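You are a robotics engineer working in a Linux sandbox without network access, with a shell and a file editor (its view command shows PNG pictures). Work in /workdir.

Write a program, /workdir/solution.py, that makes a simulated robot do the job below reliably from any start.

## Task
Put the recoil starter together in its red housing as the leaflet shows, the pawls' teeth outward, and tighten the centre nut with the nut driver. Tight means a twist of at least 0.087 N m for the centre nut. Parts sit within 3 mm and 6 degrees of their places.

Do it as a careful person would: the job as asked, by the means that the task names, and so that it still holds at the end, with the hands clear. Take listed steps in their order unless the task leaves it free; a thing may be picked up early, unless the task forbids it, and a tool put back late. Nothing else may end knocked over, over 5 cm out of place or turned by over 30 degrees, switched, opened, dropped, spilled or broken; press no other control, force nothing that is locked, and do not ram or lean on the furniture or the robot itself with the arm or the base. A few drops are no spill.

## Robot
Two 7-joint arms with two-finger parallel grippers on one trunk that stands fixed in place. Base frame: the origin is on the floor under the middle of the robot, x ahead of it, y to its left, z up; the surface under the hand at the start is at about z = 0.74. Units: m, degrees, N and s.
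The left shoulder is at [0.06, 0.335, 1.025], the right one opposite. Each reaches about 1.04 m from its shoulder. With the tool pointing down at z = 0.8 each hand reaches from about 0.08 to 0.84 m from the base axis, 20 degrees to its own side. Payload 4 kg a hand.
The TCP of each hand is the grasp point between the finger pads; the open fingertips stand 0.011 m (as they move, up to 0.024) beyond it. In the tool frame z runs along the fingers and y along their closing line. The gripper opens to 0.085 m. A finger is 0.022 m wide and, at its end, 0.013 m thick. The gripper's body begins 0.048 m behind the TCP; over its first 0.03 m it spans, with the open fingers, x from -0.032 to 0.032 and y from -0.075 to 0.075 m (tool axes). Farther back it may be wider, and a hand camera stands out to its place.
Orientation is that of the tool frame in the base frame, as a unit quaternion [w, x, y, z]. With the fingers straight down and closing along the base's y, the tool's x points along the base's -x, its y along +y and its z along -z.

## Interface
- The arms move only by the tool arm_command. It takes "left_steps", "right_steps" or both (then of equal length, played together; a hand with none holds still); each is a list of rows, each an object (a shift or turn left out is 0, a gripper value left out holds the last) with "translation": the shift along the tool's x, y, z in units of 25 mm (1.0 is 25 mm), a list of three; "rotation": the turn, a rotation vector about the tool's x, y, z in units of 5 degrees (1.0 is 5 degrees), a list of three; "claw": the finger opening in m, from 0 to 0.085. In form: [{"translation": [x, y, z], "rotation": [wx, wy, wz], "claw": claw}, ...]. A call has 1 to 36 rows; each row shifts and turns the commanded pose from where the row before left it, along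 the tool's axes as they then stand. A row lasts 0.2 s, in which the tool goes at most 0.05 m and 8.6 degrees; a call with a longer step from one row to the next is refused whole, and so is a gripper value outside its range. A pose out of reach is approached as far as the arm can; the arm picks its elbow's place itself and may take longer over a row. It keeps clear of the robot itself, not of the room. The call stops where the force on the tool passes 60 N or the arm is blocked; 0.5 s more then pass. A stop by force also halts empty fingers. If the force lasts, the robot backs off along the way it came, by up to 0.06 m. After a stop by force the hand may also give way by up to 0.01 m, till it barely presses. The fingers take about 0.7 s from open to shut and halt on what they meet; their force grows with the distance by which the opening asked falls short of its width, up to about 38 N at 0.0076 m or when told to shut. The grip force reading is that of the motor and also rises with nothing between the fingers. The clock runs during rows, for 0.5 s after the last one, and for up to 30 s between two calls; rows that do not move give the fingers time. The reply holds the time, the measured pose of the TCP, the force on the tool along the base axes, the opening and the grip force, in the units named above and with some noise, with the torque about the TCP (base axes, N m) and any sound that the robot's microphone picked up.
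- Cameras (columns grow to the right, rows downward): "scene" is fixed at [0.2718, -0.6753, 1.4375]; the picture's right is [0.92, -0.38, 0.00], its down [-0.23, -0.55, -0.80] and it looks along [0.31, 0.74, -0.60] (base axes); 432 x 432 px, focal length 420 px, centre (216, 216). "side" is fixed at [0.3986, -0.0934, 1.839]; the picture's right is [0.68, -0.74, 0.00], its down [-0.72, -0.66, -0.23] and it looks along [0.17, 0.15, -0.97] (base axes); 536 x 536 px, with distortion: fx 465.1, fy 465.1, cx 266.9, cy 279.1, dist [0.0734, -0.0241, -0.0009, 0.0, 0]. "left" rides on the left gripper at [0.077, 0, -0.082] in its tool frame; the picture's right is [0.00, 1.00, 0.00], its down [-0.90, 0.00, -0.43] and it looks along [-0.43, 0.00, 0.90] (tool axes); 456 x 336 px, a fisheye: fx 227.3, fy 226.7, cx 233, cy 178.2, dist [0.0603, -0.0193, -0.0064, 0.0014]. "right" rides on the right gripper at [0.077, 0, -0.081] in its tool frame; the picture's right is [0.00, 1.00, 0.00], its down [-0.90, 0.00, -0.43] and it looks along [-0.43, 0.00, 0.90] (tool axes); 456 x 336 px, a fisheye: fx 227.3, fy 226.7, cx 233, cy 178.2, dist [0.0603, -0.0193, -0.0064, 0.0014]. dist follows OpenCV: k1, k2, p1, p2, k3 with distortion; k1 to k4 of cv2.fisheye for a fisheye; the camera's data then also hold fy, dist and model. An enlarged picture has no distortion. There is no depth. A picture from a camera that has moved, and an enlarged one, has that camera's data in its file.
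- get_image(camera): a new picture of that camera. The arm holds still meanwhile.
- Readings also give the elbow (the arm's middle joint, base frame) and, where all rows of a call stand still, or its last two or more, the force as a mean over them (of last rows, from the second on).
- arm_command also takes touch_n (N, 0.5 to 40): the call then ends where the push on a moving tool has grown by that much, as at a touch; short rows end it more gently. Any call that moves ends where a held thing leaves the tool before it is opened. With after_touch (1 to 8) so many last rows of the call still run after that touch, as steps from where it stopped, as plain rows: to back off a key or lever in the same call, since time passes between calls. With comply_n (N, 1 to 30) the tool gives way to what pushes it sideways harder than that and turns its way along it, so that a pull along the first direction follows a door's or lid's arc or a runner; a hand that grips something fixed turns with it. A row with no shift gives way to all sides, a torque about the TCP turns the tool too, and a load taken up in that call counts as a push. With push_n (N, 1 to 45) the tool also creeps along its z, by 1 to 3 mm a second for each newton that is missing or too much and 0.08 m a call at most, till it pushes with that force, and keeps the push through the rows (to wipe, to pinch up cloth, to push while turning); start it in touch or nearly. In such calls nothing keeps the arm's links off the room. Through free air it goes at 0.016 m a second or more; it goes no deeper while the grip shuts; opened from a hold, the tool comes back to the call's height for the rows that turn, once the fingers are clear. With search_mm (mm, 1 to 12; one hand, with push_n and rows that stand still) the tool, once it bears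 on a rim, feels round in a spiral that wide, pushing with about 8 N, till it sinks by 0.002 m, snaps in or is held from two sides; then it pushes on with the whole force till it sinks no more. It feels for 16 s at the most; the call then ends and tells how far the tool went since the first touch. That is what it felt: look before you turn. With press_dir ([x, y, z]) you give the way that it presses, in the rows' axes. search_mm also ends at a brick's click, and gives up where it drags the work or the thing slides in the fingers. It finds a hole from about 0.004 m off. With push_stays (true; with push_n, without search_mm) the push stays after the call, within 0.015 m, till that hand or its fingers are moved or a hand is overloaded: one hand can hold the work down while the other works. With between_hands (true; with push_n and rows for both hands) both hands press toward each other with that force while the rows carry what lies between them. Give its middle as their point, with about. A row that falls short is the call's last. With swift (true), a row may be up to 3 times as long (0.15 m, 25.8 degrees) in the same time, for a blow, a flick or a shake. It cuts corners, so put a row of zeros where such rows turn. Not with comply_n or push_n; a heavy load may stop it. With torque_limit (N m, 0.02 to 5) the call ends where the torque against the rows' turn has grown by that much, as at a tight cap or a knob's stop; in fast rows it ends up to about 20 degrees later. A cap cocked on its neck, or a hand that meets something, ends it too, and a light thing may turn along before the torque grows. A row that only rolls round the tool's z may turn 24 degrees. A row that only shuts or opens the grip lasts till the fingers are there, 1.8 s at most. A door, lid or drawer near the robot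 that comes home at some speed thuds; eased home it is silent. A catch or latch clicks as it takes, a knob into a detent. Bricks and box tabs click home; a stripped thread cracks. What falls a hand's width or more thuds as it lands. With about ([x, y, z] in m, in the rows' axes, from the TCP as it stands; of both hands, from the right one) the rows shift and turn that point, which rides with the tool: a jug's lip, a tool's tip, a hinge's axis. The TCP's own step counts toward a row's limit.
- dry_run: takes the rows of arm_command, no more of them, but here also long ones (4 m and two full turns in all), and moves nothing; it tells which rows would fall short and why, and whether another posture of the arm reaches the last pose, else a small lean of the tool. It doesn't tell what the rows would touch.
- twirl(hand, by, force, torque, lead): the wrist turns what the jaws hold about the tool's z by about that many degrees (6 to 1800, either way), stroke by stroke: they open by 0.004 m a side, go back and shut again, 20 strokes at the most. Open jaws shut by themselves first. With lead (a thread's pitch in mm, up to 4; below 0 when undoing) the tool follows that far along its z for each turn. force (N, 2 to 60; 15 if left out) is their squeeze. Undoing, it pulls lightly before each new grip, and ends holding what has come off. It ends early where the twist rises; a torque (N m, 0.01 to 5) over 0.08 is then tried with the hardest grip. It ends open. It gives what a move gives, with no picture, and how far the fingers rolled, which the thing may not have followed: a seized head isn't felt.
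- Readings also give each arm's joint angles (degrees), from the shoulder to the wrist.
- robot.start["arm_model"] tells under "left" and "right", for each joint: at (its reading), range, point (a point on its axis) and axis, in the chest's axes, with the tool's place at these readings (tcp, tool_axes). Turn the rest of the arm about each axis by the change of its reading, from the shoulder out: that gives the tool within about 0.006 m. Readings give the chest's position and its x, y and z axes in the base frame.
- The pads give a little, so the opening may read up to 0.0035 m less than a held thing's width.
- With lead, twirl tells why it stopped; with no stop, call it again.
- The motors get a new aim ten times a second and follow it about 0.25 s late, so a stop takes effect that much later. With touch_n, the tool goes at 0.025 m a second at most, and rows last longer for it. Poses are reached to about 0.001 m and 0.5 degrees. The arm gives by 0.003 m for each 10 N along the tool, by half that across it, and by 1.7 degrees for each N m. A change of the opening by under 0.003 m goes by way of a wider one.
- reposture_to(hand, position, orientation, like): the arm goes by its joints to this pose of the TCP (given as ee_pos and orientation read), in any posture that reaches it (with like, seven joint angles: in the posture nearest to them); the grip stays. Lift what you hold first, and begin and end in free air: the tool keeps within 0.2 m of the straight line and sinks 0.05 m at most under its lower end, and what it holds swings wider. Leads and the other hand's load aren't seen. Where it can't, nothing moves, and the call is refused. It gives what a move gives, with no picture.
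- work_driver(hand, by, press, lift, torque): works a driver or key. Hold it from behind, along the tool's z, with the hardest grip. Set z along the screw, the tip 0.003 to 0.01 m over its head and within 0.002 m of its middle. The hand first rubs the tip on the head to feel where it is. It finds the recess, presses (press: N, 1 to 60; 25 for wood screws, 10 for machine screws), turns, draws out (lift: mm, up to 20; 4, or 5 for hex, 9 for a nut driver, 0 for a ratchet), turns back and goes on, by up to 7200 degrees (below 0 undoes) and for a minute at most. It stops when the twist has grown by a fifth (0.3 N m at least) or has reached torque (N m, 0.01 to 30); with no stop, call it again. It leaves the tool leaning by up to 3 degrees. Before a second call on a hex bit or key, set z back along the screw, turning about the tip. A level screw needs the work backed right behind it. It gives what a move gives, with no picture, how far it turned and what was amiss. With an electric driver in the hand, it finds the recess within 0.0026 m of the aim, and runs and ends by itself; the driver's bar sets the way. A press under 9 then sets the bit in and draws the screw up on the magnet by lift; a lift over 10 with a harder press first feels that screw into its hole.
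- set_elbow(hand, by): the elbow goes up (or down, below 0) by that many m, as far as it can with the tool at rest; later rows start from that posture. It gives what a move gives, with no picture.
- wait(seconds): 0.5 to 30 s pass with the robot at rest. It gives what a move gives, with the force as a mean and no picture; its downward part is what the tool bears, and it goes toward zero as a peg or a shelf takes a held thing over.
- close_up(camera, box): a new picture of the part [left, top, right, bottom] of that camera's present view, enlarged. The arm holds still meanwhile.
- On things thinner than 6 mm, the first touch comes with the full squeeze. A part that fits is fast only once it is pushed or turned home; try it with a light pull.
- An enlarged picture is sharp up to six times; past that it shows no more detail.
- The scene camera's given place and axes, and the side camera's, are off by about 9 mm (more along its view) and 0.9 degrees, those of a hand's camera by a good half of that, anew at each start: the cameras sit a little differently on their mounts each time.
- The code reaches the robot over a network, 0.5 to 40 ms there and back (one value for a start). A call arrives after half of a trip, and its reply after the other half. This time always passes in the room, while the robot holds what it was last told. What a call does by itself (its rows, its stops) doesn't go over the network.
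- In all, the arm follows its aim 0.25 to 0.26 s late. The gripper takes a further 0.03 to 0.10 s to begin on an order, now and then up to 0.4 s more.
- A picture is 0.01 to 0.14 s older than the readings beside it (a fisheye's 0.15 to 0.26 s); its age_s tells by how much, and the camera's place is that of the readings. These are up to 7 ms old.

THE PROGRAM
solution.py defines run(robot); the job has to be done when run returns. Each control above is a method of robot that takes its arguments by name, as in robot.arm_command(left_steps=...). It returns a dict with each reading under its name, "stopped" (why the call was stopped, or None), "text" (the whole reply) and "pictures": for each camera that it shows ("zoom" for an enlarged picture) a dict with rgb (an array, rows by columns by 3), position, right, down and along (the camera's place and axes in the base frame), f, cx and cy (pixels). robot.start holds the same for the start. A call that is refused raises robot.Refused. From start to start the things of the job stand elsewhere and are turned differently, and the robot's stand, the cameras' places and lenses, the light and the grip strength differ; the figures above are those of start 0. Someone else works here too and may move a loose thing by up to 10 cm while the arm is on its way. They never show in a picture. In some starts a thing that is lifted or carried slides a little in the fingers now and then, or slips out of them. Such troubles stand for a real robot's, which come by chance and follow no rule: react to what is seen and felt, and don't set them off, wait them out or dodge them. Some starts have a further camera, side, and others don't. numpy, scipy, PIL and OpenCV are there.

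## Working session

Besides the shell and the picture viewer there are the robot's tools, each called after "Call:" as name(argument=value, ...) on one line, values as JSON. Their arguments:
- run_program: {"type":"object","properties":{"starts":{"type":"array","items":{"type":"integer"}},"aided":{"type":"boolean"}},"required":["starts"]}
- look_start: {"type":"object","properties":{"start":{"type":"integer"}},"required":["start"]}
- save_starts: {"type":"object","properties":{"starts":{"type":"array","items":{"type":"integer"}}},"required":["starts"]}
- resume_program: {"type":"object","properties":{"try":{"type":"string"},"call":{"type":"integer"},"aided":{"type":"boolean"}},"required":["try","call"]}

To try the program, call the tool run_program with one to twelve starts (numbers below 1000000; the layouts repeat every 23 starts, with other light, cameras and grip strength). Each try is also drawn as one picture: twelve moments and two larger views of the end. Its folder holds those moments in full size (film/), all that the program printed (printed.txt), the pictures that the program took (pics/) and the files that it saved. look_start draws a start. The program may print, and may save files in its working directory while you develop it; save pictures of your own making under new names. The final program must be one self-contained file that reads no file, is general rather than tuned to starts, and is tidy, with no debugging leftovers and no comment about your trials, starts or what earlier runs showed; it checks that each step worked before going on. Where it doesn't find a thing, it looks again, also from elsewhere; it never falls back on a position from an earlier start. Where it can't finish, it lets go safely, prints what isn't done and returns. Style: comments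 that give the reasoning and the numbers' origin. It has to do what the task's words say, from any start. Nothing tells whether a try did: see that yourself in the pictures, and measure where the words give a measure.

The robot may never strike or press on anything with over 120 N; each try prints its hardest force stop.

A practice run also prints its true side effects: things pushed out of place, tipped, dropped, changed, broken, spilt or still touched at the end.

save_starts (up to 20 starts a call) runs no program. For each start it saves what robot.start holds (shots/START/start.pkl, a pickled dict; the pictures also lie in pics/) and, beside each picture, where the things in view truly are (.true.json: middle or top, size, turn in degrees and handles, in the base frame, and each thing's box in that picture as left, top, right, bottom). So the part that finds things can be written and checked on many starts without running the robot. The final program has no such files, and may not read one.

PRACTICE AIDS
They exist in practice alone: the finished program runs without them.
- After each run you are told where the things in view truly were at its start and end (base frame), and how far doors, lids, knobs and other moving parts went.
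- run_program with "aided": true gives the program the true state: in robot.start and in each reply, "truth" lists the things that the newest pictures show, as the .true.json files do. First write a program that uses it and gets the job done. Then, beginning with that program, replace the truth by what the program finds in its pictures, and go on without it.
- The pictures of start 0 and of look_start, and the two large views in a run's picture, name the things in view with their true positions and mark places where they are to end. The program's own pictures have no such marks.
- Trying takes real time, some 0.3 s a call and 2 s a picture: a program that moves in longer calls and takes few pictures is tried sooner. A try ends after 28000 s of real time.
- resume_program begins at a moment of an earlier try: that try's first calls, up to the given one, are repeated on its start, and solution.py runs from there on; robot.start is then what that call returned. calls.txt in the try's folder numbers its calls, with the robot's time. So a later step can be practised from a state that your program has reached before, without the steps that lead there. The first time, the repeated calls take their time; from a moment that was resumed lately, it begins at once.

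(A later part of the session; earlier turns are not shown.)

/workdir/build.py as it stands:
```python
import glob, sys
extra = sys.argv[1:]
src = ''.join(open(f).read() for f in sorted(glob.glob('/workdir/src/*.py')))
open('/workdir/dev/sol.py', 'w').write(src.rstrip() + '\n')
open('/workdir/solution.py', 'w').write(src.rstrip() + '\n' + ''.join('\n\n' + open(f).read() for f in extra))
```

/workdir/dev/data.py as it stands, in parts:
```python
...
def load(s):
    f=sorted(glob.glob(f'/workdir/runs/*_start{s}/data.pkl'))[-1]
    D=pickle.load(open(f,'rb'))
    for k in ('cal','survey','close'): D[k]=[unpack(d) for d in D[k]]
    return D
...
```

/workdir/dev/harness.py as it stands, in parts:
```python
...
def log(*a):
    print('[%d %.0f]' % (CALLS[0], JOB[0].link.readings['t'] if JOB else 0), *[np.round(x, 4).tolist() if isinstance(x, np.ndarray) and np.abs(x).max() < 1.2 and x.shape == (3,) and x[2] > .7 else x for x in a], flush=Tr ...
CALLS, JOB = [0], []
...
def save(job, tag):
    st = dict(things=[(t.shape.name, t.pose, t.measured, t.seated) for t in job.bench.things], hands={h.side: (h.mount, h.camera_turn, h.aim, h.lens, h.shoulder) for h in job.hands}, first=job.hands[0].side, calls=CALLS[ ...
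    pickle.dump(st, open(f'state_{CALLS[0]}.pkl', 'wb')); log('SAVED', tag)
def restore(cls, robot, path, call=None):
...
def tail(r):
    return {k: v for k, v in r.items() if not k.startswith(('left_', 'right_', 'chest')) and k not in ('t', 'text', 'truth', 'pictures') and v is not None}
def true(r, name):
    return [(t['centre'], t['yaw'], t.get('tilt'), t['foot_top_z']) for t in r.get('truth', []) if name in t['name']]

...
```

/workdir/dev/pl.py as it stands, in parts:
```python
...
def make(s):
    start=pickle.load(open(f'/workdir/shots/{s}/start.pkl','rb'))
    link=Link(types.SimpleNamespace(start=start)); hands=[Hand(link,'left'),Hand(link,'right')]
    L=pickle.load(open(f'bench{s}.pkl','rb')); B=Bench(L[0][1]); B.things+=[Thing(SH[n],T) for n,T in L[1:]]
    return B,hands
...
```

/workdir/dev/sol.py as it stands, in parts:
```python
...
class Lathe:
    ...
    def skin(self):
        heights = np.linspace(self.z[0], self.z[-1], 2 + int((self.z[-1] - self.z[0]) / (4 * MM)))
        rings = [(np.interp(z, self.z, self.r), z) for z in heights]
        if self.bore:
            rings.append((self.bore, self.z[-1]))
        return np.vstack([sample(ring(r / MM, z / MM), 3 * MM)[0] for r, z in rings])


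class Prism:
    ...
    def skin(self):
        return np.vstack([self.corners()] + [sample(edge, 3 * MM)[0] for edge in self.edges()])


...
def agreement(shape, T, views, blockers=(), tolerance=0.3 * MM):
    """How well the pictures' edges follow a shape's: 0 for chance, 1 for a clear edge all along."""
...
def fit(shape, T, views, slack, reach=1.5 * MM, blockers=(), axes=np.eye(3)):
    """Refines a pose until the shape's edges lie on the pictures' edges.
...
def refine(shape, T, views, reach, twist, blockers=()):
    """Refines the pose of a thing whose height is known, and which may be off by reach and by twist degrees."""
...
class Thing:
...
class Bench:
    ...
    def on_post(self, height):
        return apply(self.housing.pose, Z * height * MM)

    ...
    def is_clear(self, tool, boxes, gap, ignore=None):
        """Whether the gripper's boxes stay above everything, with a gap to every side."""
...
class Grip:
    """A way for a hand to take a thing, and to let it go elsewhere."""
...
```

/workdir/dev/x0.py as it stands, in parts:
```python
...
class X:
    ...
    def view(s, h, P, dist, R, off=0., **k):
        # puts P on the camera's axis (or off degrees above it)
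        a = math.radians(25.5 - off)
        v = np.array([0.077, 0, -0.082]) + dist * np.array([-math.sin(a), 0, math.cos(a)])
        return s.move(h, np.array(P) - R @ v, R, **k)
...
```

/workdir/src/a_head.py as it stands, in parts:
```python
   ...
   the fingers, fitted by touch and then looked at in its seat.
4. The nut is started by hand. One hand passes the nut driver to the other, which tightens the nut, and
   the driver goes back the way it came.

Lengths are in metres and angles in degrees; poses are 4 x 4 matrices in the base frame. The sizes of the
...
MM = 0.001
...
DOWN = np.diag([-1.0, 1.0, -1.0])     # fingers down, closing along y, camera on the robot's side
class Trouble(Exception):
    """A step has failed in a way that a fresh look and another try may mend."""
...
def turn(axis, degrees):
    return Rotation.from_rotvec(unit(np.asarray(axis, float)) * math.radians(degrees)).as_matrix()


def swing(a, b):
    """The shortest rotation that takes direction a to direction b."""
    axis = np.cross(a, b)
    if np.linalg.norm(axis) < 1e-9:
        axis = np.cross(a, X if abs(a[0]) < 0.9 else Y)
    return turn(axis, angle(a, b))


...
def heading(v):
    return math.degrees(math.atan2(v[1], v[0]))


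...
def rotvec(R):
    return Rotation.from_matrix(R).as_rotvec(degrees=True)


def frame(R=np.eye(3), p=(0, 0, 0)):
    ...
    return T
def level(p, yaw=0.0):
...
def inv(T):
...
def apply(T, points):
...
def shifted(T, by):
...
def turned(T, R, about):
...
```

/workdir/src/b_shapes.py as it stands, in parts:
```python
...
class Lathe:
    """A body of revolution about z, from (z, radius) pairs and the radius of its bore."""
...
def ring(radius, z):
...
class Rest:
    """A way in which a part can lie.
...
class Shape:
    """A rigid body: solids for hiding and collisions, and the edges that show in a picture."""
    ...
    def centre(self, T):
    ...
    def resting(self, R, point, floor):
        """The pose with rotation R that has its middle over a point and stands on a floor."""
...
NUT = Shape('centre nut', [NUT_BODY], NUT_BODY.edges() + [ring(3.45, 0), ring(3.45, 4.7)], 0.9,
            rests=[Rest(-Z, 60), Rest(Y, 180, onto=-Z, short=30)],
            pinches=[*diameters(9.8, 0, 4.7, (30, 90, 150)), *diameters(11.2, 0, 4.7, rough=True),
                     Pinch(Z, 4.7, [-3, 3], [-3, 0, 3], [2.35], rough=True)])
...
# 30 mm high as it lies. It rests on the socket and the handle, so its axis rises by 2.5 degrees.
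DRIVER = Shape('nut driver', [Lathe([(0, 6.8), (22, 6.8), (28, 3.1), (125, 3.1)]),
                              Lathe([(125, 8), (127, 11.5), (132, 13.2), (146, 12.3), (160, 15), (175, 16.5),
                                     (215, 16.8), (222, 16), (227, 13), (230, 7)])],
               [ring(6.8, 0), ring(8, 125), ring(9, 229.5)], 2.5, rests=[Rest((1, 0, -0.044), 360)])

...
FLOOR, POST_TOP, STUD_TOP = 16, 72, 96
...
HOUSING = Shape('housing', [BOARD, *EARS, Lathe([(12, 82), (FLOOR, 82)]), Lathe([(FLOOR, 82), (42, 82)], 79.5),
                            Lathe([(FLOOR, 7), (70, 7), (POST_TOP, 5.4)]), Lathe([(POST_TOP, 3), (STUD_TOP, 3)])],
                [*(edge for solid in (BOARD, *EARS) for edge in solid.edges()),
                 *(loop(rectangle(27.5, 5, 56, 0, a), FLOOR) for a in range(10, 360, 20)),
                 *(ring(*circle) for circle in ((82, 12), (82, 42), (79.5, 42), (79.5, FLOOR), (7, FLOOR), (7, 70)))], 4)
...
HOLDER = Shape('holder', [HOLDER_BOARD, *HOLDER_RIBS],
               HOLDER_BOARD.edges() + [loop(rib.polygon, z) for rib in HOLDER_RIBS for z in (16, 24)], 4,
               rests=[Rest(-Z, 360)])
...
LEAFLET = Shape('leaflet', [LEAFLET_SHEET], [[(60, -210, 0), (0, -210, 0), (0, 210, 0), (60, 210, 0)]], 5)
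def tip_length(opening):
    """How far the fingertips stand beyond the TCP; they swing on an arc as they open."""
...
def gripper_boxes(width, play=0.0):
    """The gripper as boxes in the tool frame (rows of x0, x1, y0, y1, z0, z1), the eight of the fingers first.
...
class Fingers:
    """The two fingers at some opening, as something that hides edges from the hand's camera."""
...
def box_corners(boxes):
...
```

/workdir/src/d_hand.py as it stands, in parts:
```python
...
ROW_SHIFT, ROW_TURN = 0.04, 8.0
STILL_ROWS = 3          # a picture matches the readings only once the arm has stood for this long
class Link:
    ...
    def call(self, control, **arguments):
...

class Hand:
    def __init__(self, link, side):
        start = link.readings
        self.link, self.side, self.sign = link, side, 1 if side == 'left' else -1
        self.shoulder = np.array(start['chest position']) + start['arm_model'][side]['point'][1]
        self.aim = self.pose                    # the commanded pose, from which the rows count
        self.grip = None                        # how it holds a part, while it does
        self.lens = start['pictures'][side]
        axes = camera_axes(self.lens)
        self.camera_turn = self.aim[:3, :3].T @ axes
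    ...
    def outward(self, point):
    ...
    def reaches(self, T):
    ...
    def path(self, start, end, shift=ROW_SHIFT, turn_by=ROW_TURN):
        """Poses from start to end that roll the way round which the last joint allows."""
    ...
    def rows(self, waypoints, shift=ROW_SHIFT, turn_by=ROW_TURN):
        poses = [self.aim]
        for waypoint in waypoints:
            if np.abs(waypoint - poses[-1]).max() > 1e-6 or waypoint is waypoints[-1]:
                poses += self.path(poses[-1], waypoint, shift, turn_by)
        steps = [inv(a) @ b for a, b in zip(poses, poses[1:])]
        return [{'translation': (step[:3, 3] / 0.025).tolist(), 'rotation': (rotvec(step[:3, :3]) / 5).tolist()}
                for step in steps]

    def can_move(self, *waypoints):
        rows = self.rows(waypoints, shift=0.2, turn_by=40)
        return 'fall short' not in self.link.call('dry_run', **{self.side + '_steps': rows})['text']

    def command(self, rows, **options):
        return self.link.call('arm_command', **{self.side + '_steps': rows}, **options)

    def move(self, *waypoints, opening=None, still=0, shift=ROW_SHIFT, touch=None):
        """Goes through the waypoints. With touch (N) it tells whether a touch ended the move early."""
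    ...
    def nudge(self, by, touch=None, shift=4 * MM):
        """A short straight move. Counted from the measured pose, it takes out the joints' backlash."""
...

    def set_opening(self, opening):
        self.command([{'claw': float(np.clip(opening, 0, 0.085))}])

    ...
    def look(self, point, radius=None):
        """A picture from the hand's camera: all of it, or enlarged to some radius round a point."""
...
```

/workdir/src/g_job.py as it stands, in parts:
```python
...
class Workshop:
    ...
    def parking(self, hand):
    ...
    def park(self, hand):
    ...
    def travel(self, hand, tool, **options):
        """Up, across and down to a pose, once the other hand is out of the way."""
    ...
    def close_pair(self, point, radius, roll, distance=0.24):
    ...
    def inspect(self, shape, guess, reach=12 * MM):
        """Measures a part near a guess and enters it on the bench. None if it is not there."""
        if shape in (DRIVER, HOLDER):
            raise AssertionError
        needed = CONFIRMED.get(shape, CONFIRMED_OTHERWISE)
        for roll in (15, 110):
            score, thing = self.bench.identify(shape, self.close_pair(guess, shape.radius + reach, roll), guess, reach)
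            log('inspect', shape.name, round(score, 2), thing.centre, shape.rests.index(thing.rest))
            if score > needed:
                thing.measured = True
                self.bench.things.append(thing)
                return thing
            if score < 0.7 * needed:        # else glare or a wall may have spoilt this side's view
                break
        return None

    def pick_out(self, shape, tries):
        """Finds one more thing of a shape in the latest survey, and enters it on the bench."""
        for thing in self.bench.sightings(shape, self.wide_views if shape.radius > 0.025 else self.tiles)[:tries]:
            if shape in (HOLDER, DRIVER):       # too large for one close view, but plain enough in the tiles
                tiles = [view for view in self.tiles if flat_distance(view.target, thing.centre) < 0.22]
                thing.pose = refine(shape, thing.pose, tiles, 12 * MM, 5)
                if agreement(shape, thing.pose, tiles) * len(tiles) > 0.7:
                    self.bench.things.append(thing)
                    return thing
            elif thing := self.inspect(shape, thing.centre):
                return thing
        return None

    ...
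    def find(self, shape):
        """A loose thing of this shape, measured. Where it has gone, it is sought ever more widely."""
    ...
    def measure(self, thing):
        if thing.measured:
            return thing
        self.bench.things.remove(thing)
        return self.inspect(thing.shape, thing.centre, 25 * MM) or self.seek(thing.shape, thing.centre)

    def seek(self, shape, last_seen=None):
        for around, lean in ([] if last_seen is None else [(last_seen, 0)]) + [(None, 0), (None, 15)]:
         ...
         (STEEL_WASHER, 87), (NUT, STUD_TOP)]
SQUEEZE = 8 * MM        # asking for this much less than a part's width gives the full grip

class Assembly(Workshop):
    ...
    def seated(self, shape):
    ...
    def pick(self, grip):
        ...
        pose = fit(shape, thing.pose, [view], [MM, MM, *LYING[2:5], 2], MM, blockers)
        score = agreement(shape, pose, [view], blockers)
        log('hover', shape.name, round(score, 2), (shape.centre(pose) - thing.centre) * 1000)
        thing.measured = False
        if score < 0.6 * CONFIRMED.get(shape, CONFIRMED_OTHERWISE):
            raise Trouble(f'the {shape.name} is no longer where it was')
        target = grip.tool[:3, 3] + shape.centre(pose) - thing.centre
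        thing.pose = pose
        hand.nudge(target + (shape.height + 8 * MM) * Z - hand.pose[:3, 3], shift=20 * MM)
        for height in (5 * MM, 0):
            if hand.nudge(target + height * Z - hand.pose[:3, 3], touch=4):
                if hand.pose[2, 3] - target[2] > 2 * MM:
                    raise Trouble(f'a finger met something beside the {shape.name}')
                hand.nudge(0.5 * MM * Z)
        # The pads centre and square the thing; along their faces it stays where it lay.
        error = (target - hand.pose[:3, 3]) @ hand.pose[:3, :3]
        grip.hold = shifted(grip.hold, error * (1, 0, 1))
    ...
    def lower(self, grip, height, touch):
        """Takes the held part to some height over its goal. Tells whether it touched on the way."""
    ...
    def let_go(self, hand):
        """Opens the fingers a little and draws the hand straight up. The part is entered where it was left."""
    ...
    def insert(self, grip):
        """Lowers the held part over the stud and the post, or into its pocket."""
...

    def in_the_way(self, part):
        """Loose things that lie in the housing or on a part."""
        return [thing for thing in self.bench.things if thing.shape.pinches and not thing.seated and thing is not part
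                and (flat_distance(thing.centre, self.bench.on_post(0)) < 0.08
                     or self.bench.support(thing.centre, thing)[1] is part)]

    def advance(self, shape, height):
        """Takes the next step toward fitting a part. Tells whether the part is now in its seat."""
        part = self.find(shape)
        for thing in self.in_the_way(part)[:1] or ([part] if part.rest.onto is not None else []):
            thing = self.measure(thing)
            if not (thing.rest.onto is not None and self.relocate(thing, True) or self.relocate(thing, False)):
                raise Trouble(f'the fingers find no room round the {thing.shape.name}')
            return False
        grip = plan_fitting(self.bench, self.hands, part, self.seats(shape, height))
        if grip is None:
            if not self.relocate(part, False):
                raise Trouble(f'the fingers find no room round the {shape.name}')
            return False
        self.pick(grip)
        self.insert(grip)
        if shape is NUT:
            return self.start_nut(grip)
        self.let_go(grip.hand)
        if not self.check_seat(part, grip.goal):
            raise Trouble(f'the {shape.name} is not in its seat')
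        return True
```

```bash
cd /workdir; cp -r src src_bak_1; python3 - <<'E'
import re
def sub(path, old, new, count=1):
    s = open(path).read()
    assert old in s, (path, old[:60])
    open(path, 'w').write(s.replace(old, new, count))

sub('src/a_head.py', '''4. The nut is started by hand. One hand passes the nut driver to the other, which tightens the nut, and
   the driver goes back the way it came.
''', '''4. The nut is run down finger-tight. One hand then takes the nut driver by its neck and tightens the nut
   stroke by stroke, while the other hand's camera watches the socket. The driver goes back where it lay.
''')
sub('src/b_shapes.py', '''DRIVER = Shape('nut driver', [Lathe([(0, 6.8), (22, 6.8), (28, 3.1), (125, 3.1)]),
                              Lathe([(125, 8), (127, 11.5), (132, 13.2), (146, 12.3), (160, 15), (175, 16.5),
                                     (215, 16.8), (222, 16), (227, 13), (230, 7)])],
               [ring(6.8, 0), ring(8, 125), ring(9, 229.5)], 2.5, rests=[Rest((1, 0, -0.044), 360)])''',
'''DRIVER = Shape('nut driver', [Lathe([(0, 7.3), (22.5, 7.3), (28.5, 3.1), (125.5, 3.1)]),
                              Lathe([(125.5, 8), (127.5, 11.5), (132.5, 13.2), (146.5, 12.3), (160.5, 15), (175.5, 16.5),
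                                     (215.5, 16.8), (222.5, 16), (227.5, 13), (230.5, 7)])],
               [ring(7.3, 0), ring(8, 125.5), ring(9, 230)], 2.5, rests=[Rest((1, 0, -0.04), 360)])''')

sub('src/d_hand.py', '''        steps = [inv(a) @ b for a, b in zip(poses, poses[1:])]
        return [{'translation': (step[:3, 3] / 0.025).tolist(), 'rotation': (rotvec(step[:3, :3]) / 5).tolist()}
                for step in steps]

    def can_move(self, *waypoints):
        rows = self.rows(waypoints, shift=0.2, turn_by=40)
        return 'fall short' not in self.link.call('dry_run', **{self.side + '_steps': rows})['text']

    def command(self, rows, **options):
        return self.link.call('arm_command', **{self.side + '_steps': rows}, **options)
''', '''        return rows_between(poses)

    def command(self, rows, **options):
        return self.link.call('arm_command', **{self.side + '_steps': rows}, **options)

    def follow(self, poses, **options):
        """Steps from pose to pose while in touch with the work. Returns why it stopped early, or None."""
        stopped = self.command(rows_between([self.pose, *poses]), **options)['stopped']
        self.aim = self.pose
        return stopped
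''')
sub('src/d_hand.py', '''class Hand:
''', '''def rows_between(poses):
    steps = [inv(a) @ b for a, b in zip(poses, poses[1:])]
    return [{'translation': (step[:3, 3] / 0.025).tolist(), 'rotation': (rotvec(step[:3, :3]) / 5).tolist()}
            for step in steps]


class Hand:
''')
sub('src/d_hand.py', '''    def set_opening(self, opening):
''', '''    def ease_wrist(self):
        """Rolls the last joint a third of the way back to the middle of its range."""
        roll = -self.link.readings[self.side + '_joint angles'][6] / 3
        self.follow([self.pose @ frame(turn(Z, roll * k / 4)) for k in range(1, 5)])

    def set_opening(self, opening):
''')

sub('src/g_job.py', '''        if shape in (DRIVER, HOLDER):
            raise AssertionError
''', '')
sub('src/g_job.py', '''        self.bench.things.remove(thing)
        return self.inspect(thing.shape, thing.centre, 25 * MM) or self.seek(thing.shape, thing.centre)
''', '''        self.bench.things.remove(thing)
        found = self.inspect_driver(thing) if thing.shape is DRIVER else self.inspect(thing.shape, thing.centre, 25 * MM)
        return found or self.seek(thing.shape, thing.centre)
''')
sub('src/g_job.py', '''    def pick_out(self, shape, tries):
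''', '''    def inspect_driver(self, driver):
        views = self.close_pair(driver.centre, DRIVER.radius + 20 * MM, 15, distance=0.3)
        driver.pose = refine(DRIVER, driver.pose, views, 20 * MM, 8)
        log('inspect driver', round(agreement(DRIVER, driver.pose, views), 2), driver.centre, heading(driver.pose[:3, 2]))
        if agreement(DRIVER, driver.pose, views) < 0.45:
            return None
        driver.measured = True
        self.bench.things.append(driver)
        return driver

    def pick_out(self, shape, tries):
''')
E
cat > src/h_driver.py <<'E'

# ---------------------------------------------------------------------------------------------- the driver

# A driver that lies on the table cannot be taken from behind, as the wrist would be in the table. It is taken
# from the side instead, by the waist of its handle, where it neither rolls nor creeps out of the pads. The hand
# then swings round the post with it, which the wrist allows from 90 to 14 degrees off the line from the shoulder.
NECK, NECK_WIDTH, NECK_SLANT = 139.5 * MM, 28 * MM, 25
SWING = (90, 14)
FINAL_TWIST = 0.22      # N m: the 0.087 asked for, plus what side forces on the socket add to the wrist's reading
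# How the socket gets onto the nut: (turn, lean, offset in mm, rows). It leans, so that one side of its rim dips
# past the nut's top. It is drawn back till that side hooks the nut, and rises upright as it turns into line.
HOOK = [(0, 5, 1.3, 0), (0, 5, 1.3, 3), (-8, 5, -1.8, 8), (-16, 0, -1.5, 8), (-20, 0, 0, 4)]


def lift_path(hand, tool):
    """From where the driver lies up to a height at which it can swing upright, and back to stay in reach."""
    return [shifted(tool, up * Z - back * hand.outward(tool[:3, 3])) for up, back in ((0.04, 0.004), (0.24, 0.12))]


def plan_driver(bench, hands, driver):
    """The deepest grip on the driver's neck. The hand may have to lean round the handle to reach it."""
    pads = box_corners(gripper_boxes(NECK_WIDTH, 4 * MM)[[0, 1, 4, 5]])
    options = []
    for hand, lean in itertools.product(hands, range(-24, 25, 2)):
        R = turn(Z, lean) @ turn(Y, NECK_SLANT + 90)
        tool = driver.pose @ frame(R, NECK * Z)
        tool = tool @ frame(p=Z * (driver.bottom + 0.8 * MM - apply(tool, pads)[:, 2].min()) / tool[2, 2])
        hold = inv(tool) @ driver.pose
        bite = tip_length(NECK_WIDTH) - apply(hold, NECK * Z)[2]
        if (bite > 2 * MM and all(hand.reaches(T) for T in (tool, *lift_path(hand, tool)))
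                and bench.is_clear(tool, gripper_boxes(NECK_WIDTH, 6 * MM), 2 * MM, driver)):
            options.append((bite, Grip(hand, driver, NECK_WIDTH, tool, hold, 0, 6 * MM)))
    return max(options, key=lambda option: option[0], default=(0, None))[1]


class Job(Assembly):
    """The whole job: assembling, and then tightening the nut with the driver."""

    def swing_range(self, hand):
        """The driver's yaws at the start and at the end of a stroke."""
        ahead = heading(hand.outward(self.bench.on_post(0)))
        return sorted((ahead + hand.sign * a for a in SWING), reverse=True)

    def take_driver(self):
        """Picks up the driver and holds it upright over the stud, with the other hand looking on from its side."""
        driver = self.measure(self.find(DRIVER))
        grip = plan_driver(self.bench, self.hands, driver)
        if grip is None:
            raise Trouble('the fingers cannot get at the nut driver')
        hand, helper = grip.hand, next(hand for hand in self.hands if hand is not grip.hand)
        self.pick(grip)
        grip.goal = hand.pose @ grip.hold
        low, high = lift_path(hand, hand.aim)
        hand.move(low, shift=10 * MM)
        tip = self.bench.on_post(STUD_TOP + 12)
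        upright = level(tip, np.mean(self.swing_range(hand))) @ inv(grip.hold)
        hand.move(high, shifted(upright, 30 * MM * Z), upright)
        # The helper lies level and points at the driver, so that its camera has all of it in view.
        inward = -helper.sign * Y
        lookout = frame(np.c_[Z, np.cross(inward, Z), inward], tip + 0.07 * Z - 0.15 * inward)
        helper.move(shifted(lookout, 0.05 * Z - 0.1 * inward), lookout, opening=0.085)
        return grip

    def measure_hold(self, grip):
        """Finds anew where the socket is, as the driver swings a little in the fingers with every stroke."""
        hand, helper = grip.hand, next(hand for hand in self.hands if hand is not grip.hand)
        tip = self.bench.on_post(STUD_TOP + 6)
        first, last = self.swing_range(hand)
        # With the fingers pointing ahead, the two cameras see the driver at right angles to each other.
        hand.move(level(tip, np.clip(0, last, first)) @ inv(grip.hold), still=STILL_ROWS)
        expected = hand.pose @ grip.hold
        views = [each.look(DRIVER.centre(expected), DRIVER.radius + 20 * MM) for each in (hand, helper)]
        blockers = [(Fingers(each.opening), each.pose) for each in (hand, helper)]
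        pose = fit(DRIVER, expected, views, [3 * MM] * 3 + [3, 3, 0.01], 5 * MM, blockers)
        views.append(helper.look(pose[:3, 3], 25 * MM))
        pose = fit(DRIVER, pose, views, [2 * MM] * 3 + [1, 1, 0.01], 1.5 * MM, blockers)
        log('hold', [round(agreement(DRIVER, pose, [v], blockers), 2) for v in views], 'tip', (inv(expected) @ pose)[:3, 3] * 1e3,
            'neck', apply(inv(hand.pose) @ pose, NECK * Z) * 1e3, hand.opening)
        if agreement(DRIVER, pose, views, blockers) < 0.3 or hand.opening < NECK_WIDTH - 3 * MM:
            raise Trouble('the nut driver has shifted in the fingers')
        grip.hold = inv(hand.pose) @ pose

    def engage(self, grip, top, yaw):
        """Sets the socket on the nut, whose top is at a point. Tells whether it went on."""
        hand = grip.hand
        toward = turn(Z, yaw + 60) @ X      # one of the socket's corners, which centres the nut as it hooks it

        def tool(turning, lean, offset, height):
            R = turn(np.cross(Z, toward), lean) @ turn(Z, yaw + turning)
            return frame(R, top + offset * MM * toward + height * Z) @ inv(grip.hold)

        def tip():
            return (hand.pose @ grip.hold)[:3, 3] - top

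        hand.move(tool(*HOOK[0][:3], 7 * MM))
        for height, touch in ((4 * MM, None), (1.5 * MM, 3), (-2 * MM, 3)):
            if hand.nudge(HOOK[0][2] * MM * toward + height * Z - tip(), touch):
                break
        for before, after in zip(np.array(HOOK), np.array(HOOK[1:])):
            log('  hook', tip() * 1e3)
            poses = [tool(*(before + s * (after - before))[:3], tip()[2]) for s in np.arange(1, after[3] + 1) / after[3]]
            stopped = hand.follow(poses, push_n=3, press_dir=(-grip.hold[:3, 2]).tolist())
            if stopped:
                raise Trouble(f'the {hand.side} hand {stopped}')
            if tip()[2] < -2.8 * MM:        # of the nut's 4.7 mm
                return True
        return False

    def stroke(self, grip, top, end):
        """Turns the engaged driver clockwise to the yaw end. Tells whether the twist stopped it first."""
        hand = grip.hand
        driver = hand.pose @ grip.hold
        # The rim is kept off the washer, which would drag the reel round.
        tip, yaw = np.array([*top[:2], min(driver[2, 3] + MM, top[2] - 3.3 * MM)]), heading(driver[:3, 0])
        hand.move(level(tip, yaw) @ inv(grip.hold), shift=MM)
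        for _ in range(2):      # one stop may be a catch; a tight nut stops it again after it has been eased
            yaws = np.linspace(yaw, end, 2 + int(abs(yaw - end) / 6))[1:]
            stopped = hand.follow([level(tip, yaw) @ inv(grip.hold) for yaw in yaws], torque_limit=FINAL_TWIST)
            log('stroke', round(yaw), round(heading((hand.pose @ grip.hold)[:3, 0])), round(end), stopped, hand.force,
                self.link.readings[hand.side + '_moment'])
            if stopped and 'torque' not in stopped and 'twist' not in stopped:
                raise Trouble(f'the {hand.side} hand {stopped}')
            yaw = heading((hand.pose @ grip.hold)[:3, 0]) + 4
            hand.move(level(tip, yaw) @ inv(grip.hold))
            if not stopped:
                return False
        return True

    def tighten(self, grip):
        hand, nut = grip.hand, self.seated(NUT)[0]
        first, last = self.swing_range(hand)
        for _ in range(16):
            self.measure_hold(grip)
            top = apply(nut.pose, NUT.height * Z)
            # The socket's corners lie on the driver's x axis. It starts 10 degrees short of the nut's.
            yaw = first - (first - heading(nut.pose[:3, 0]) - 10) % 60
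            engaged = self.engage(grip, top, yaw)
            tight = engaged and self.stroke(grip, top, last)
            # A miss most likely means that the corners were out of line, so the next try starts elsewhere.
            yaw = heading((hand.pose @ grip.hold)[:3, 0]) if engaged else yaw + 10
            nut.pose = level(nut.pose[:3, 3] - engaged * THREAD / 6 * Z, yaw)
            hand.nudge((top[2] + 7 * MM - (hand.pose @ grip.hold)[2, 3]) * Z)
            log('try', engaged, tight, truth_of(self, 'centre nut', 'steel', 'plate', 'reel'))
            if tight:
                return
        raise Trouble('the nut has not come tight')

    def return_driver(self, grip):
        """Lays the driver down where it was taken from."""
        hand, helper = grip.hand, next(hand for hand in self.hands if hand is not grip.hand)
        helper.move(shifted(helper.aim, 0.05 * Z + 0.1 * helper.sign * Y), self.parking(helper))
        upright = level(self.bench.on_post(STUD_TOP + 42), np.mean(self.swing_range(hand))) @ inv(grip.hold)
        low, high = lift_path(hand, grip.goal @ inv(grip.hold))
        hand.move(shifted(hand.aim, 30 * MM * Z), upright, high, low)
        self.lower(grip, 8 * MM, touch=3) or self.lower(grip, -MM, touch=3)
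        self.let_go(hand)
E
python3 - <<'E'
def sub(path, old, new, count=1):
    s = open(path).read()
    assert old in s, (path, old[:60])
    open(path, 'w').write(s.replace(old, new, count))
sub('/workdir/src/g_job.py', '''    def in_the_way(self, part):
''', '''    def twirl(self, hand, turns, **options):
        """Turns the nut down with the fingers. Tells how many turns were left when the twist stopped them."""
        reply = self.link.call('twirl', hand=hand.side, by=360 * turns, force=10, lead=THREAD / MM, **options)
        log('twirl', round(turns, 2), tail(reply), (hand.pose[:3, 3] - self.bench.on_post(STUD_TOP)) * 1e3)
        hand.aim = hand.pose
        return turns - reply['fingers rolled'] / 360

    def look_at_nut(self, nut):
        """Measures how far down the stud the nut is, and how it is turned."""
        top = self.bench.on_post(STUD_TOP)
        views = self.close_pair(top - 2 * MM * Z, 14 * MM, 15)
        poses = [fit(NUT, level(top - depth * MM * Z, yaw), views, [0.5 * MM, 0.5 * MM, MM, 0.03, 0.03, 10])
                 for depth in (2, 3.5, 5, 6.5, 8) for yaw in range(0, 60, 15)]
        nut.pose = max(poses, key=lambda T: agreement(NUT, T, views))
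        log('nut', round(agreement(NUT, nut.pose, views), 2), (nut.pose[:3, 3] - top) * 1e3, heading(nut.pose[:3, 0]))
        if agreement(NUT, nut.pose, views) < 0.4:
            raise Trouble('the nut is not on the stud')
        return top[2] - nut.pose[2, 3]

    def run_nut_down(self, hand, nut, turns):
        """Takes the nut by its flats and turns it on, but no further than finger-tight."""
        point = nut.pose[:3, 3] + (tip_length(0.01) + MM) * Z
        tools = [frame(nut.pose[:3, :3] @ turn(Z, 60 * k) @ DOWN, point) for k in range(6)]
        self.travel(hand, shifted(min(tools, key=lambda T: abs(hand.roll(T) - 170)), 12 * MM * Z), opening=0.018)
        for height in (4 * MM, 0):
            hand.nudge(point + height * Z - hand.pose[:3, 3], touch=4)
        for _ in range(4):
            if turns > 0.4:
                turns = self.twirl(hand, min(turns, 5), torque=FINGER_TIGHT) + max(0, turns - 5)
        hand.nudge(20 * MM * Z, shift=ROW_SHIFT)
        hand.ease_wrist()

    def start_nut(self, grip):
        """Starts the held nut on the stud's thread."""
        hand, nut = grip.hand, grip.thing
        self.lower(grip, -4 * MM, touch=2)
        self.twirl(hand, 2)
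        self.let_go(hand)
        hand.ease_wrist()
        for _ in range(4):
            depth = self.look_at_nut(nut)
            if depth > NUT_DEPTH + 0.25 * MM:
                nut.seated = True
                return True
            self.run_nut_down(hand, nut, (NUT_DEPTH - depth) / THREAD + 1.1)
        raise Trouble('the nut does not run down the thread')

    def in_the_way(self, part):
''')
sub('/workdir/src/g_job.py', '''SQUEEZE = 8 * MM ''', '''THREAD, NUT_DEPTH = 1 * MM, 7 * MM      # the pitch of M6, and how far down the stud the nut meets the washer
FINGER_TIGHT = 0.04                     # N m, under half of the final twist: the tightening is left to the driver
SQUEEZE = 8 * MM ''')
sub('/workdir/src/g_job.py', '''        if shape is NUT:
            return self.start_nut(grip)''', '''        if shape is NUT:
            return self.start_nut(grip)''')
E
cat >> dev/harness.py <<'E'
def truth_of(job, *names):
    r = job.link.robot.get_image(camera='scene'); CALLS[0] += 1
    return [(true(r, n)[0][1], true(r, n)[0][3][0]) if true(r, n) else None for n in names]
E
cat > dev/r11.py <<'E'
def run(robot):
    job = restore(Job, robot, '/workdir/runs/009_start0/state_213.pkl')
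    B = job.bench
    nut = job.inspect(NUT, np.array([0.77, -0.126, 0.742]))
    B.things.append(Thing(DRIVER, DRIVER.resting(turn(Z, -102 + 180) @ swing(DRIVER.rests[0].down, -Z), np.array([0.726, 0.018, 0.755]), B.table)))
    for k in range(5):
        if job.advance(NUT, STUD_TOP): break
    log(truth_of(job, 'centre nut', 'steel', 'plate', 'reel'))
    save(job, 'nut')
    grip = job.take_driver()
    job.tighten(grip)
    job.return_driver(grip)
    for h in job.hands: job.park(h)
E
python3 build.py dev/harness.py dev/r11.py; cat > dev/t1.py <<'E'
import sys; sys.path.insert(0, '/workdir/dev')
from pl import *
for s in [0,1,2,3,4,5,6,7,8,9,10,11]:
    try: B, hands = make(s)
    except Exception as e: print(s, e); continue
    d = next((t for t in B.things if t.shape is DRIVER), None)
    if d is None: print(s, 'no driver'); continue
    B.things = [t for t in B.things if t.shape in (HOUSING, HOLDER, DRIVER, LEAFLET)]
    g = plan_driver(B, hands, d)
    print(s, d.centre.round(3), round(heading(d.pose[:3, 2])), B.on_post(0).round(3), g and (g.hand.side, round((tip_length(.028) - apply(g.hold, NECK * Z)[2]) * 1e3, 1), round(g.hand.roll(g.tool)), (g.hold[:3, 0] * 57.3).round(0), g.hold[:3,2].round(2)))
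E
cd dev; OMP_NUM_THREADS=1 python3 t1.py
```

```text
0 [0.72 0.02 0.75] 77 [0.56 0.05 0.74] ('left', np.float64(10.6), 91, array([-24.,   0.,  52.]), array([-0.91,  0.  , -0.42]))
1 [0.73 0.14 0.75] 99 [0.56 0.1  0.74] ('left', np.float64(10.6), 104, array([-24.,   0.,  52.]), array([-0.91,  0.  , -0.42]))
2 [0.75 0.08 0.75] 84 [0.56 0.05 0.74] ('left', np.float64(10.6), 93, array([-24.,  -0.,  52.]), array([-0.91, -0.  , -0.42]))
3 [0.71 0.08 0.75] 84 [ 0.56 -0.    0.74] ('left', np.float64(10.6), 93, array([-24.,  -0.,  52.]), array([-0.91,  0.  , -0.42]))
4 [0.74 0.2  0.75] 99 [0.56 0.15 0.74] ('left', np.float64(10.6), 97, array([-24.,  -0.,  52.]), array([-0.91, -0.  , -0.42]))
5 [0.7  0.08 0.75] 88 [0.56 0.1  0.74] ('left', np.float64(10.6), 97, array([-24.,  -0.,  52.]), array([-0.91, -0.  , -0.42]))
6 [0.7  0.02 0.75] 90 [ 0.51 -0.    0.74] ('left', np.float64(10.6), 105, array([-24.,   0.,  52.]), array([-0.91, -0.  , -0.42]))
7 [Errno 2] No such file or directory: 'bench7.pkl'
8 [0.73 0.1  0.75] 94 [0.56 0.1  0.74] ('left', np.float64(10.6), 102, array([-24.,   0.,  52.]), array([-0.91, -0.  , -0.42]))
9 [0.72 0.07 0.75] 93 [0.51 0.1  0.74] ('left', np.float64(10.6), 103, array([-24.,  -0.,  52.]), array([-0.91, -0.  , -0.42]))
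10 [0.72 0.13 0.75] 109 [0.56 0.1  0.74] ('left', np.float64(10.6), 115, array([-24.,  -0.,  52.]), array([-0.91,  0.  , -0.42]))
11 [0.72 0.1  0.75] 95 [0.56 0.1  0.74] ('left', np.float64(10.6), 102, array([-24.,  -0.,  52.]), array([-0.91, -0.  , -0.42]))
```

```bash
cd /workdir; cat > dev/ed.py <<'E'
def sub(path, old, new, count=1):
    path = '/workdir/src/' + path
    s = open(path).read()
    assert old in s, (path, old[:80])
    open(path, 'w').write(s.replace(old, new, count))
E
cd dev; python3 - <<'E'
from ed import sub
sub('g_job.py', "hand.nudge(target + (shape.height + 8 * MM) * Z - hand.pose[:3, 3], shift=20 * MM)", "hand.nudge(target + (np.ptp(thing.skin()[:, 2]) + 8 * MM) * Z - hand.pose[:3, 3], shift=20 * MM)")
sub('g_job.py', "SQUEEZE = 8 * MM        # asking for this much less than a part's width gives the full grip", "SQUEEZE = 11 * MM       # asking for this much less than a part's width gives the full grip, with 3 mm to spare")
sub('h_driver.py', """        self.lower(grip, 8 * MM, touch=3) or self.lower(grip, -MM, touch=3)
""", """        self.lower(grip, -4 * MM, touch=3)
""")
E
cd ..; python3 build.py dev/harness.py dev/r11.py
```

```text
(no output)
```

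Call:
resume_program(try="009_start0", call=213, aided=true)

```text
start 0: the program ran to its end; ended at 817 s after 169 calls; force stops 0; side effects: none; picture: runs/034_start0/film.png
truly, at the start (base frame, m): spring cassette middle [0.786, 0.215, 0.746], turned -82.0 degrees; blue thrust washer middle [0.606, -0.195, 0.766], turned -96.0 degrees; rope reel middle [0.55, 0.326, 0.755], turned 129.0 degrees; orange pawl middle [0.548, -0.09, 0.747], turned -138.0 degrees; orange pawl middle [0.467, -0.045, 0.759], turned 25.0 degrees; friction spring middle [0.722, -0.149, 0.746], turned -138.0 degrees; guide plate middle [0.745, -0.275, 0.746], turned -115.0 degrees; steel washer middle [0.599, -0.255, 0.765], turned -96.0 degrees; starter parts holder middle [0.55, -0.25, 0.752], turned -96.0 degrees
truly, at the end (base frame, m): spring cassette middle [0.556, 0.05, 0.762], turned -99.0 degrees; blue thrust washer middle [0.555, 0.049, 0.77], turned -69.0 degrees; rope reel middle [0.555, 0.051, 0.787], turned 81.0 degrees; orange pawl middle [0.549, 0.019, 0.805], turned -99.0 degrees; orange pawl middle [0.56, 0.082, 0.805], turned 81.0 degrees; friction spring middle [0.554, 0.05, 0.808], turned -166.0 degrees; guide plate middle [0.554, 0.05, 0.82], turned -112.0 degrees; steel washer middle [0.554, 0.05, 0.827], turned -78.0 degrees; centre nut middle [0.555, 0.05, 0.83], turned 156.0 degrees; starter parts holder middle [0.55, -0.25, 0.752], turned -96.0 degrees
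rose to the torque asked for
[287 672] twirl 0.92 {'stopped': 'the twist at the wrist rose to the torque asked for', 'fingers rolled': 2.0, 'strokes': 2} [ 0.42  0.63 17.97]
[293 681] nut 0.73 [-0.26 -0.11 -7.64] 58.27023629524124
[294 681] [(-30.0, 0.828), (-62.0, 0.826), (-97.0, 0.815), (87.0, 0.773)]
[294 681] SAVED nut
[299 692] inspect driver 0.63 [0.7258, 0.017, 0.7542] 78.50963289848754
[301 698] hover nut driver 0.69 [1.32 0.78 0.  ]
[305 703] grip nut driver [ 1.07  0.34 -0.15] -0.2
[312 717] hold [0.64, 0.76, 0.91] tip [2.41 1.19 1.75] neck [-1.22 -1.55 13.44] 0.0278
[316 722]   hook [0.54 0.96 0.4 ]
[317 723]   hook [0.91 0.66 0.44]
[318 725]   hook [0.26 0.1  0.17]
[319 727]   hook [-1.28 -0.07 -1.65]
[322 730] stroke -12 -16 -16 None [-0.5 -0.1 -3. ] [-0.1, 0.06, 0.04]
[325 733] try True False [(-32.0, 0.828), (-62.0, 0.826), (-97.0, 0.814), (87.0, 0.773)]
[329 735] hold [0.64, 0.75, 0.9] tip [ 0.41  0.39 -0.04] neck [-1.22 -1.56 13.53] 0.0278
[333 742]   hook [0.14 1.21 0.4 ]
[334 743]   hook [-0.32  1.38  0.53]
[335 746]   hook [-0.29 -0.7  -1.96]
[338 752] stroke 42 -16 -16 None [ 0.4 -1.3 -0.6] [-0.1, 0.04, 0.04]
[341 754] try True False [(-92.0, 0.828), (-67.0, 0.826), (-101.0, 0.814), (85.0, 0.773)]
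[345 756] hold [0.65, 0.75, 0.87] tip [1.75 0.4  0.01] neck [-1.3  -1.57 13.69] 0.0272
[349 763]   hook [-0.66  0.28  1.23]
[350 764]   hook [0.07 1.48 0.46]
[351 766]   hook [ 0.36 -0.38 -2.69]
[354 772] stroke 42 -16 -16 None [ 0.8  0.7 -0.2] [0.05, -0.11, 0.13]
[357 774] try True False [(-152.0, 0.828), (-72.0, 0.826), (-106.0, 0.814), (83.0, 0.773)]
[361 776] hold [0.62, 0.74, 0.9] tip [0.45 0.31 0.28] neck [-1.2  -1.58 12.86] 0.0268
[365 784]   hook [0.16 1.41 0.37]
[366 785]   hook [-0.48  1.31  0.6 ]
[367 787]   hook [-0.87 -0.79 -2.41]
[370 793] STOPPED arm_command stopped in row 8 (left hand): the torque grew by the amount asked; the commanded pose is now the measured one
[370 793] stroke 42 0 -16 stopped in row 8 (left hand): the torque grew by the amount asked; the commanded pose is now the measured one [0.6 0.5 2.8] [0.14, -0.09, 0.09]
[372 795] STOPPED arm_command stopped in row 3 (left hand): the torque grew by the amount asked; the commanded pose is now the measured one
[372 795] stroke 4 -1 -16 stopped in row 3 (left hand): the torque grew by the amount asked; the commanded pose is now the measured one [ 0.  -0.5 -0.5] [0.0, -0.04, -0.02]
[375 797] try True True [(156.0, 0.828), (-78.0, 0.826), (-112.0, 0.814), (81.0, 0.772)]
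```

```bash
cd /workdir; cut -c1-220 runs/034_start0/printed.txt | head -20
```

```text
[217 341] inspect centre nut 0.75 [0.7702, -0.1261, 0.7425] 0
[219 345] hover centre nut 0.75 [0.37 0.17 0.  ]
[223 350] grip centre nut [-0.018, 0.0524, 0.9466] 0.3
[225 353] inhand centre nut 0.54 [-0.12  0.29 -0.39] [ 0.11 -0.6   0.16]
[233 362] inspect centre nut 0.74 [0.6941, -0.1301, 0.7425] 0
[235 366] hover centre nut 0.77 [ 0.34 -0.01  0.  ]
[239 370] grip centre nut [ 0.1  -0.14 -0.63] 0.3
[241 373] inhand centre nut 0.63 [-0.    0.25 -0.11] [ 0.09 -0.83 -0.03]
[245 376] insert centre nut 0.0 0.0 [ 0.7  0.1 -1. ] [0.17 0.2 ]
[247 424] twirl 2 {'fingers rolled': 720.0, 'strokes': 5} [-0.38  0.13 20.87]
[255 438] nut 0.72 [-0.29  0.1  -4.37] 20.818269320642628
[259 518] twirl 3.73 {'fingers rolled': 1060.0, 'strokes': 7} [-0.78 -0.07 18.77]
[260 547] twirl 0.79 {'fingers rolled': 283.0, 'strokes': 3} [-0.18 -0.07 18.07]
[267 561] nut 0.73 [-0.29  0.06 -6.81] -2.827797630968994
[271 578] STOPPED twirl the twist at the wrist rose to the torque asked for
[271 578] twirl 1.29 {'stopped': 'the twist at the wrist rose to the torque asked for', 'fingers rolled': 0.0, 'strokes': 2} [ 0.62  1.53 22.17]
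[272 588] STOPPED twirl the twist at the wrist rose to the torque asked for
[272 588] twirl 1.29 {'stopped': 'the twist at the wrist rose to the torque asked for', 'fingers rolled': 0.0, 'strokes': 2} [ 0.62  1.53 22.27]
[273 598] STOPPED twirl the twist at the wrist rose to the torque asked for
[273 598] twirl 1.29 {'stopped': 'the twist at the wrist rose to the torque asked for', 'fingers rolled': 0.0, 'strokes': 2} [ 0.62  1.43 22.37]
```

View /workdir/runs/034_start0/film.png

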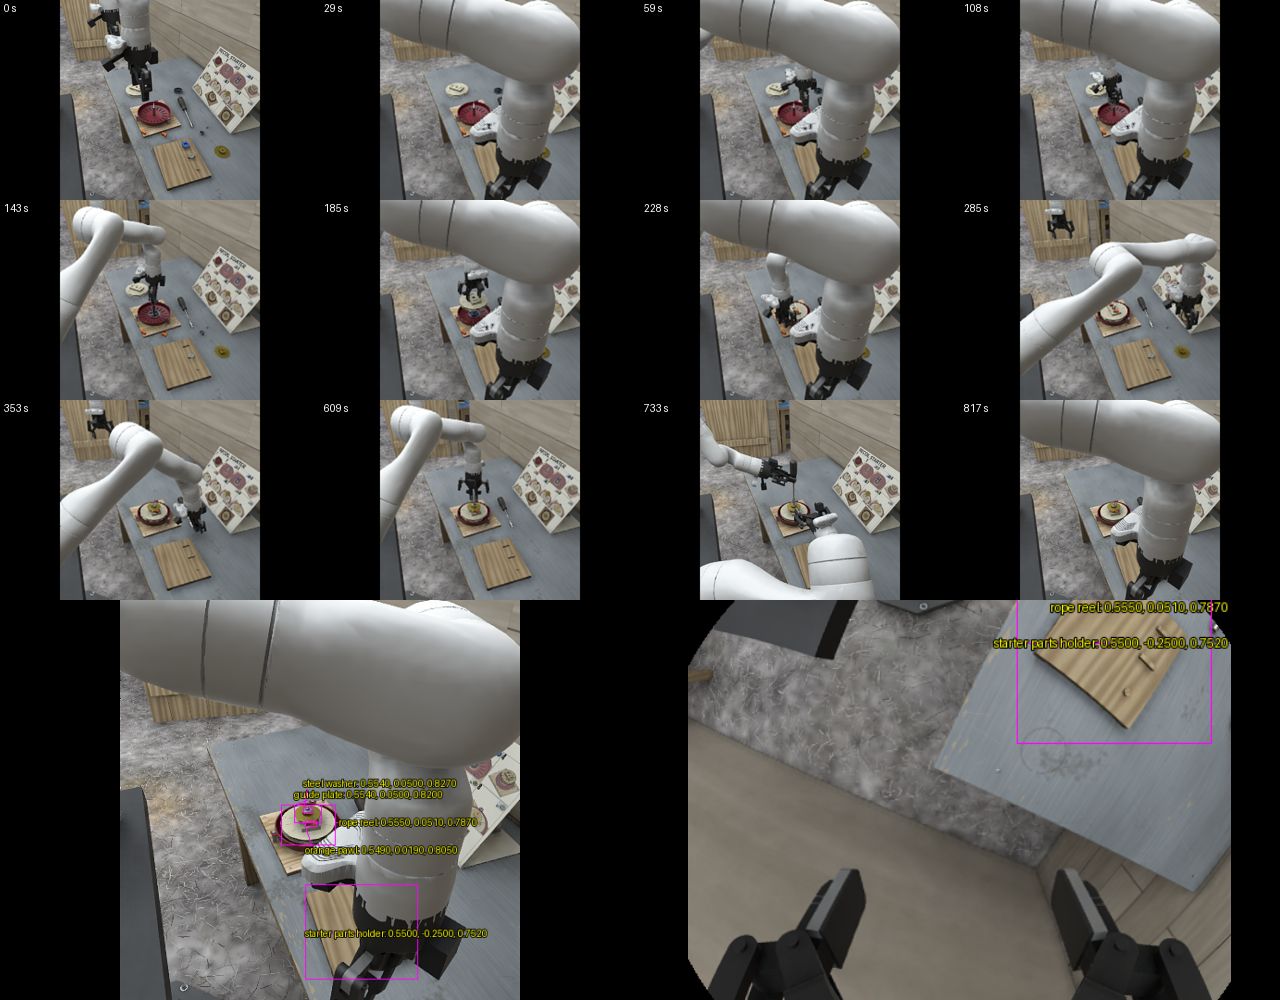

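```bash
cd /workdir; ls start0 start0/pics; cut -c1-220 runs/034_start0/printed.txt | sed -n 20,32p; ls shots/0 shots/0/pics | head -30; python3 -c "
import json,glob
f=glob.glob('/workdir/shots/0/pics/*side*.true.json')[0]; d=json.load(open(f)); print(json.dumps(d)[:1500])"
```

```text
start0:
pics

start0/pics:
000_left.json
000_left.png
000_right.json
000_right.png
000_scene.json
000_scene.png
000_side.json
000_side.png
[273 598] twirl 1.29 {'stopped': 'the twist at the wrist rose to the torque asked for', 'fingers rolled': 0.0, 'strokes': 2} [ 0.62  1.43 22.37]
[274 609] STOPPED twirl the twist at the wrist rose to the torque asked for
[274 609] twirl 1.29 {'stopped': 'the twist at the wrist rose to the torque asked for', 'fingers rolled': 0.0, 'strokes': 2} [ 0.62  1.33 22.57]
[280 618] nut 0.74 [-0.26 -0.09 -7.05] 55.28012102527314
[284 640] STOPPED twirl the twist at the wrist rose to the torque asked for
[284 640] twirl 1.05 {'stopped': 'the twist at the wrist rose to the torque asked for', 'fingers rolled': 47.0, 'strokes': 2} [ 0.22  0.33 17.87]
[285 651] STOPPED twirl the twist at the wrist rose to the torque asked for
[285 651] twirl 0.92 {'stopped': 'the twist at the wrist rose to the torque asked for', 'fingers rolled': 2.0, 'strokes': 2} [ 0.22  0.43 17.87]
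[286 662] STOPPED twirl the twist at the wrist rose to the torque asked for
[286 662] twirl 0.92 {'stopped': 'the twist at the wrist rose to the torque asked for', 'fingers rolled': 0.0, 'strokes': 2} [ 0.32  0.53 17.97]
[287 672] STOPPED twirl the twist at the wrist rose to the torque asked for
[287 672] twirl 0.92 {'stopped': 'the twist at the wrist rose to the torque asked for', 'fingers rolled': 2.0, 'strokes': 2} [ 0.42  0.63 17.97]
[293 681] nut 0.73 [-0.26 -0.11 -7.64] 58.27023629524124
shots/0:
pics
start.pkl

shots/0/pics:
000_left.json
000_left.png
000_left.true.json
000_right.json
000_right.png
000_right.true.json
000_scene.json
000_scene.png
000_scene.true.json
000_side.json
000_side.png
000_side.true.json
{"time_s": 0.0, "things": [{"name": "spring cassette", "centre": [0.786, 0.215, 0.746], "size": [0.058, 0.058, 0.012], "yaw": -82.0, "tilt": 0, "foot_top_z": [0.74, 0.752], "box": [270, 166, 293, 189]}, {"name": "blue thrust washer", "centre": [0.606, -0.195, 0.766], "size": [0.034, 0.032, 0.005], "yaw": -96.0, "tilt": 0, "foot_top_z": [0.764, 0.769], "box": [354, 334, 368, 349]}, {"name": "rope reel", "centre": [0.55, 0.326, 0.755], "size": [0.14, 0.14, 0.03], "yaw": 129.0, "tilt": 0, "foot_top_z": [0.74, 0.77], "box": [162, 186, 213, 242]}, {"name": "orange pawl", "centre": [0.548, -0.09, 0.747], "size": [0.02, 0.024, 0.015], "yaw": -138.0, "tilt": 0, "foot_top_z": [0.74, 0.755], "box": [304, 325, 314, 334]}, {"name": "orange pawl", "centre": [0.467, -0.045, 0.759], "size": [0.02, 0.024, 0.015], "yaw": 25.0, "tilt": 0, "foot_top_z": [0.752, 0.767], "box": [265, 336, 276, 347]}, {"name": "friction spring", "centre": [0.722, -0.149, 0.746], "size": [0.021, 0.021, 0.012], "yaw": -138.0, "tilt": 0, "foot_top_z": [0.74, 0.752], "box": [372, 289, 381, 298]}, {"name":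 "guide plate", "centre": [0.745, -0.275, 0.746], "size": [0.068, 0.068, 0.012], "yaw": -115.0, "tilt": 0, "foot_top_z": [0.74, 0.752], "box": [409, 308, 439, 337]}, {"name": "steel washer", "centre": [0.599, -0.255, 0.765], "size": [0.022, 0.021, 0.002], "yaw": -96.0, "tilt": 0, "foot_top_z": [0.764, 0.766], "box": [374, 357, 384, 367]}, {"name": "starter parts holder", "centre": [0.55, -0.25, 0.752], "size": [0.2, 0
```

View /workdir/start0/pics/000_scene.png

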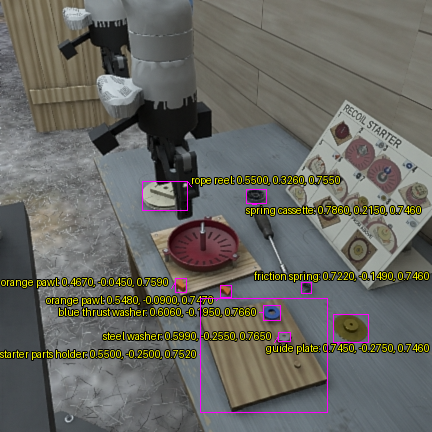

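```bash
cd /workdir
sed -n 264,272p runs/034_start0/calls.txt; cat > dev/r10.py <<'E'
def run(robot):
    print(robot.start['text'][:700])
    job = restore(Job, robot, '/workdir/runs/009_start0/state_213.pkl', 270)
    H = next(h for h in job.hands if h.side == 'right'); top = job.bench.on_post(STUD_TOP)
    print((H.pose[:3,3] - top) * 1e3, H.opening, H.force, H.roll(H.pose))
    r = robot.wait(seconds=.5); print(r['text'][:400])
    H.look(top, .02)
    print(true(robot.get_image(camera='scene'), 'centre nut'))
E
python3 build.py dev/harness.py dev/r10.py
```

```text
264 558.8 s arm_command
265 558.8 s close_up
266 560.8 s arm_command
267 560.8 s close_up
268 566.3 s arm_command
269 567.3 s arm_command
270 568.2 s arm_command
271 578.3 s twirl
272 588.4 s twirl
```

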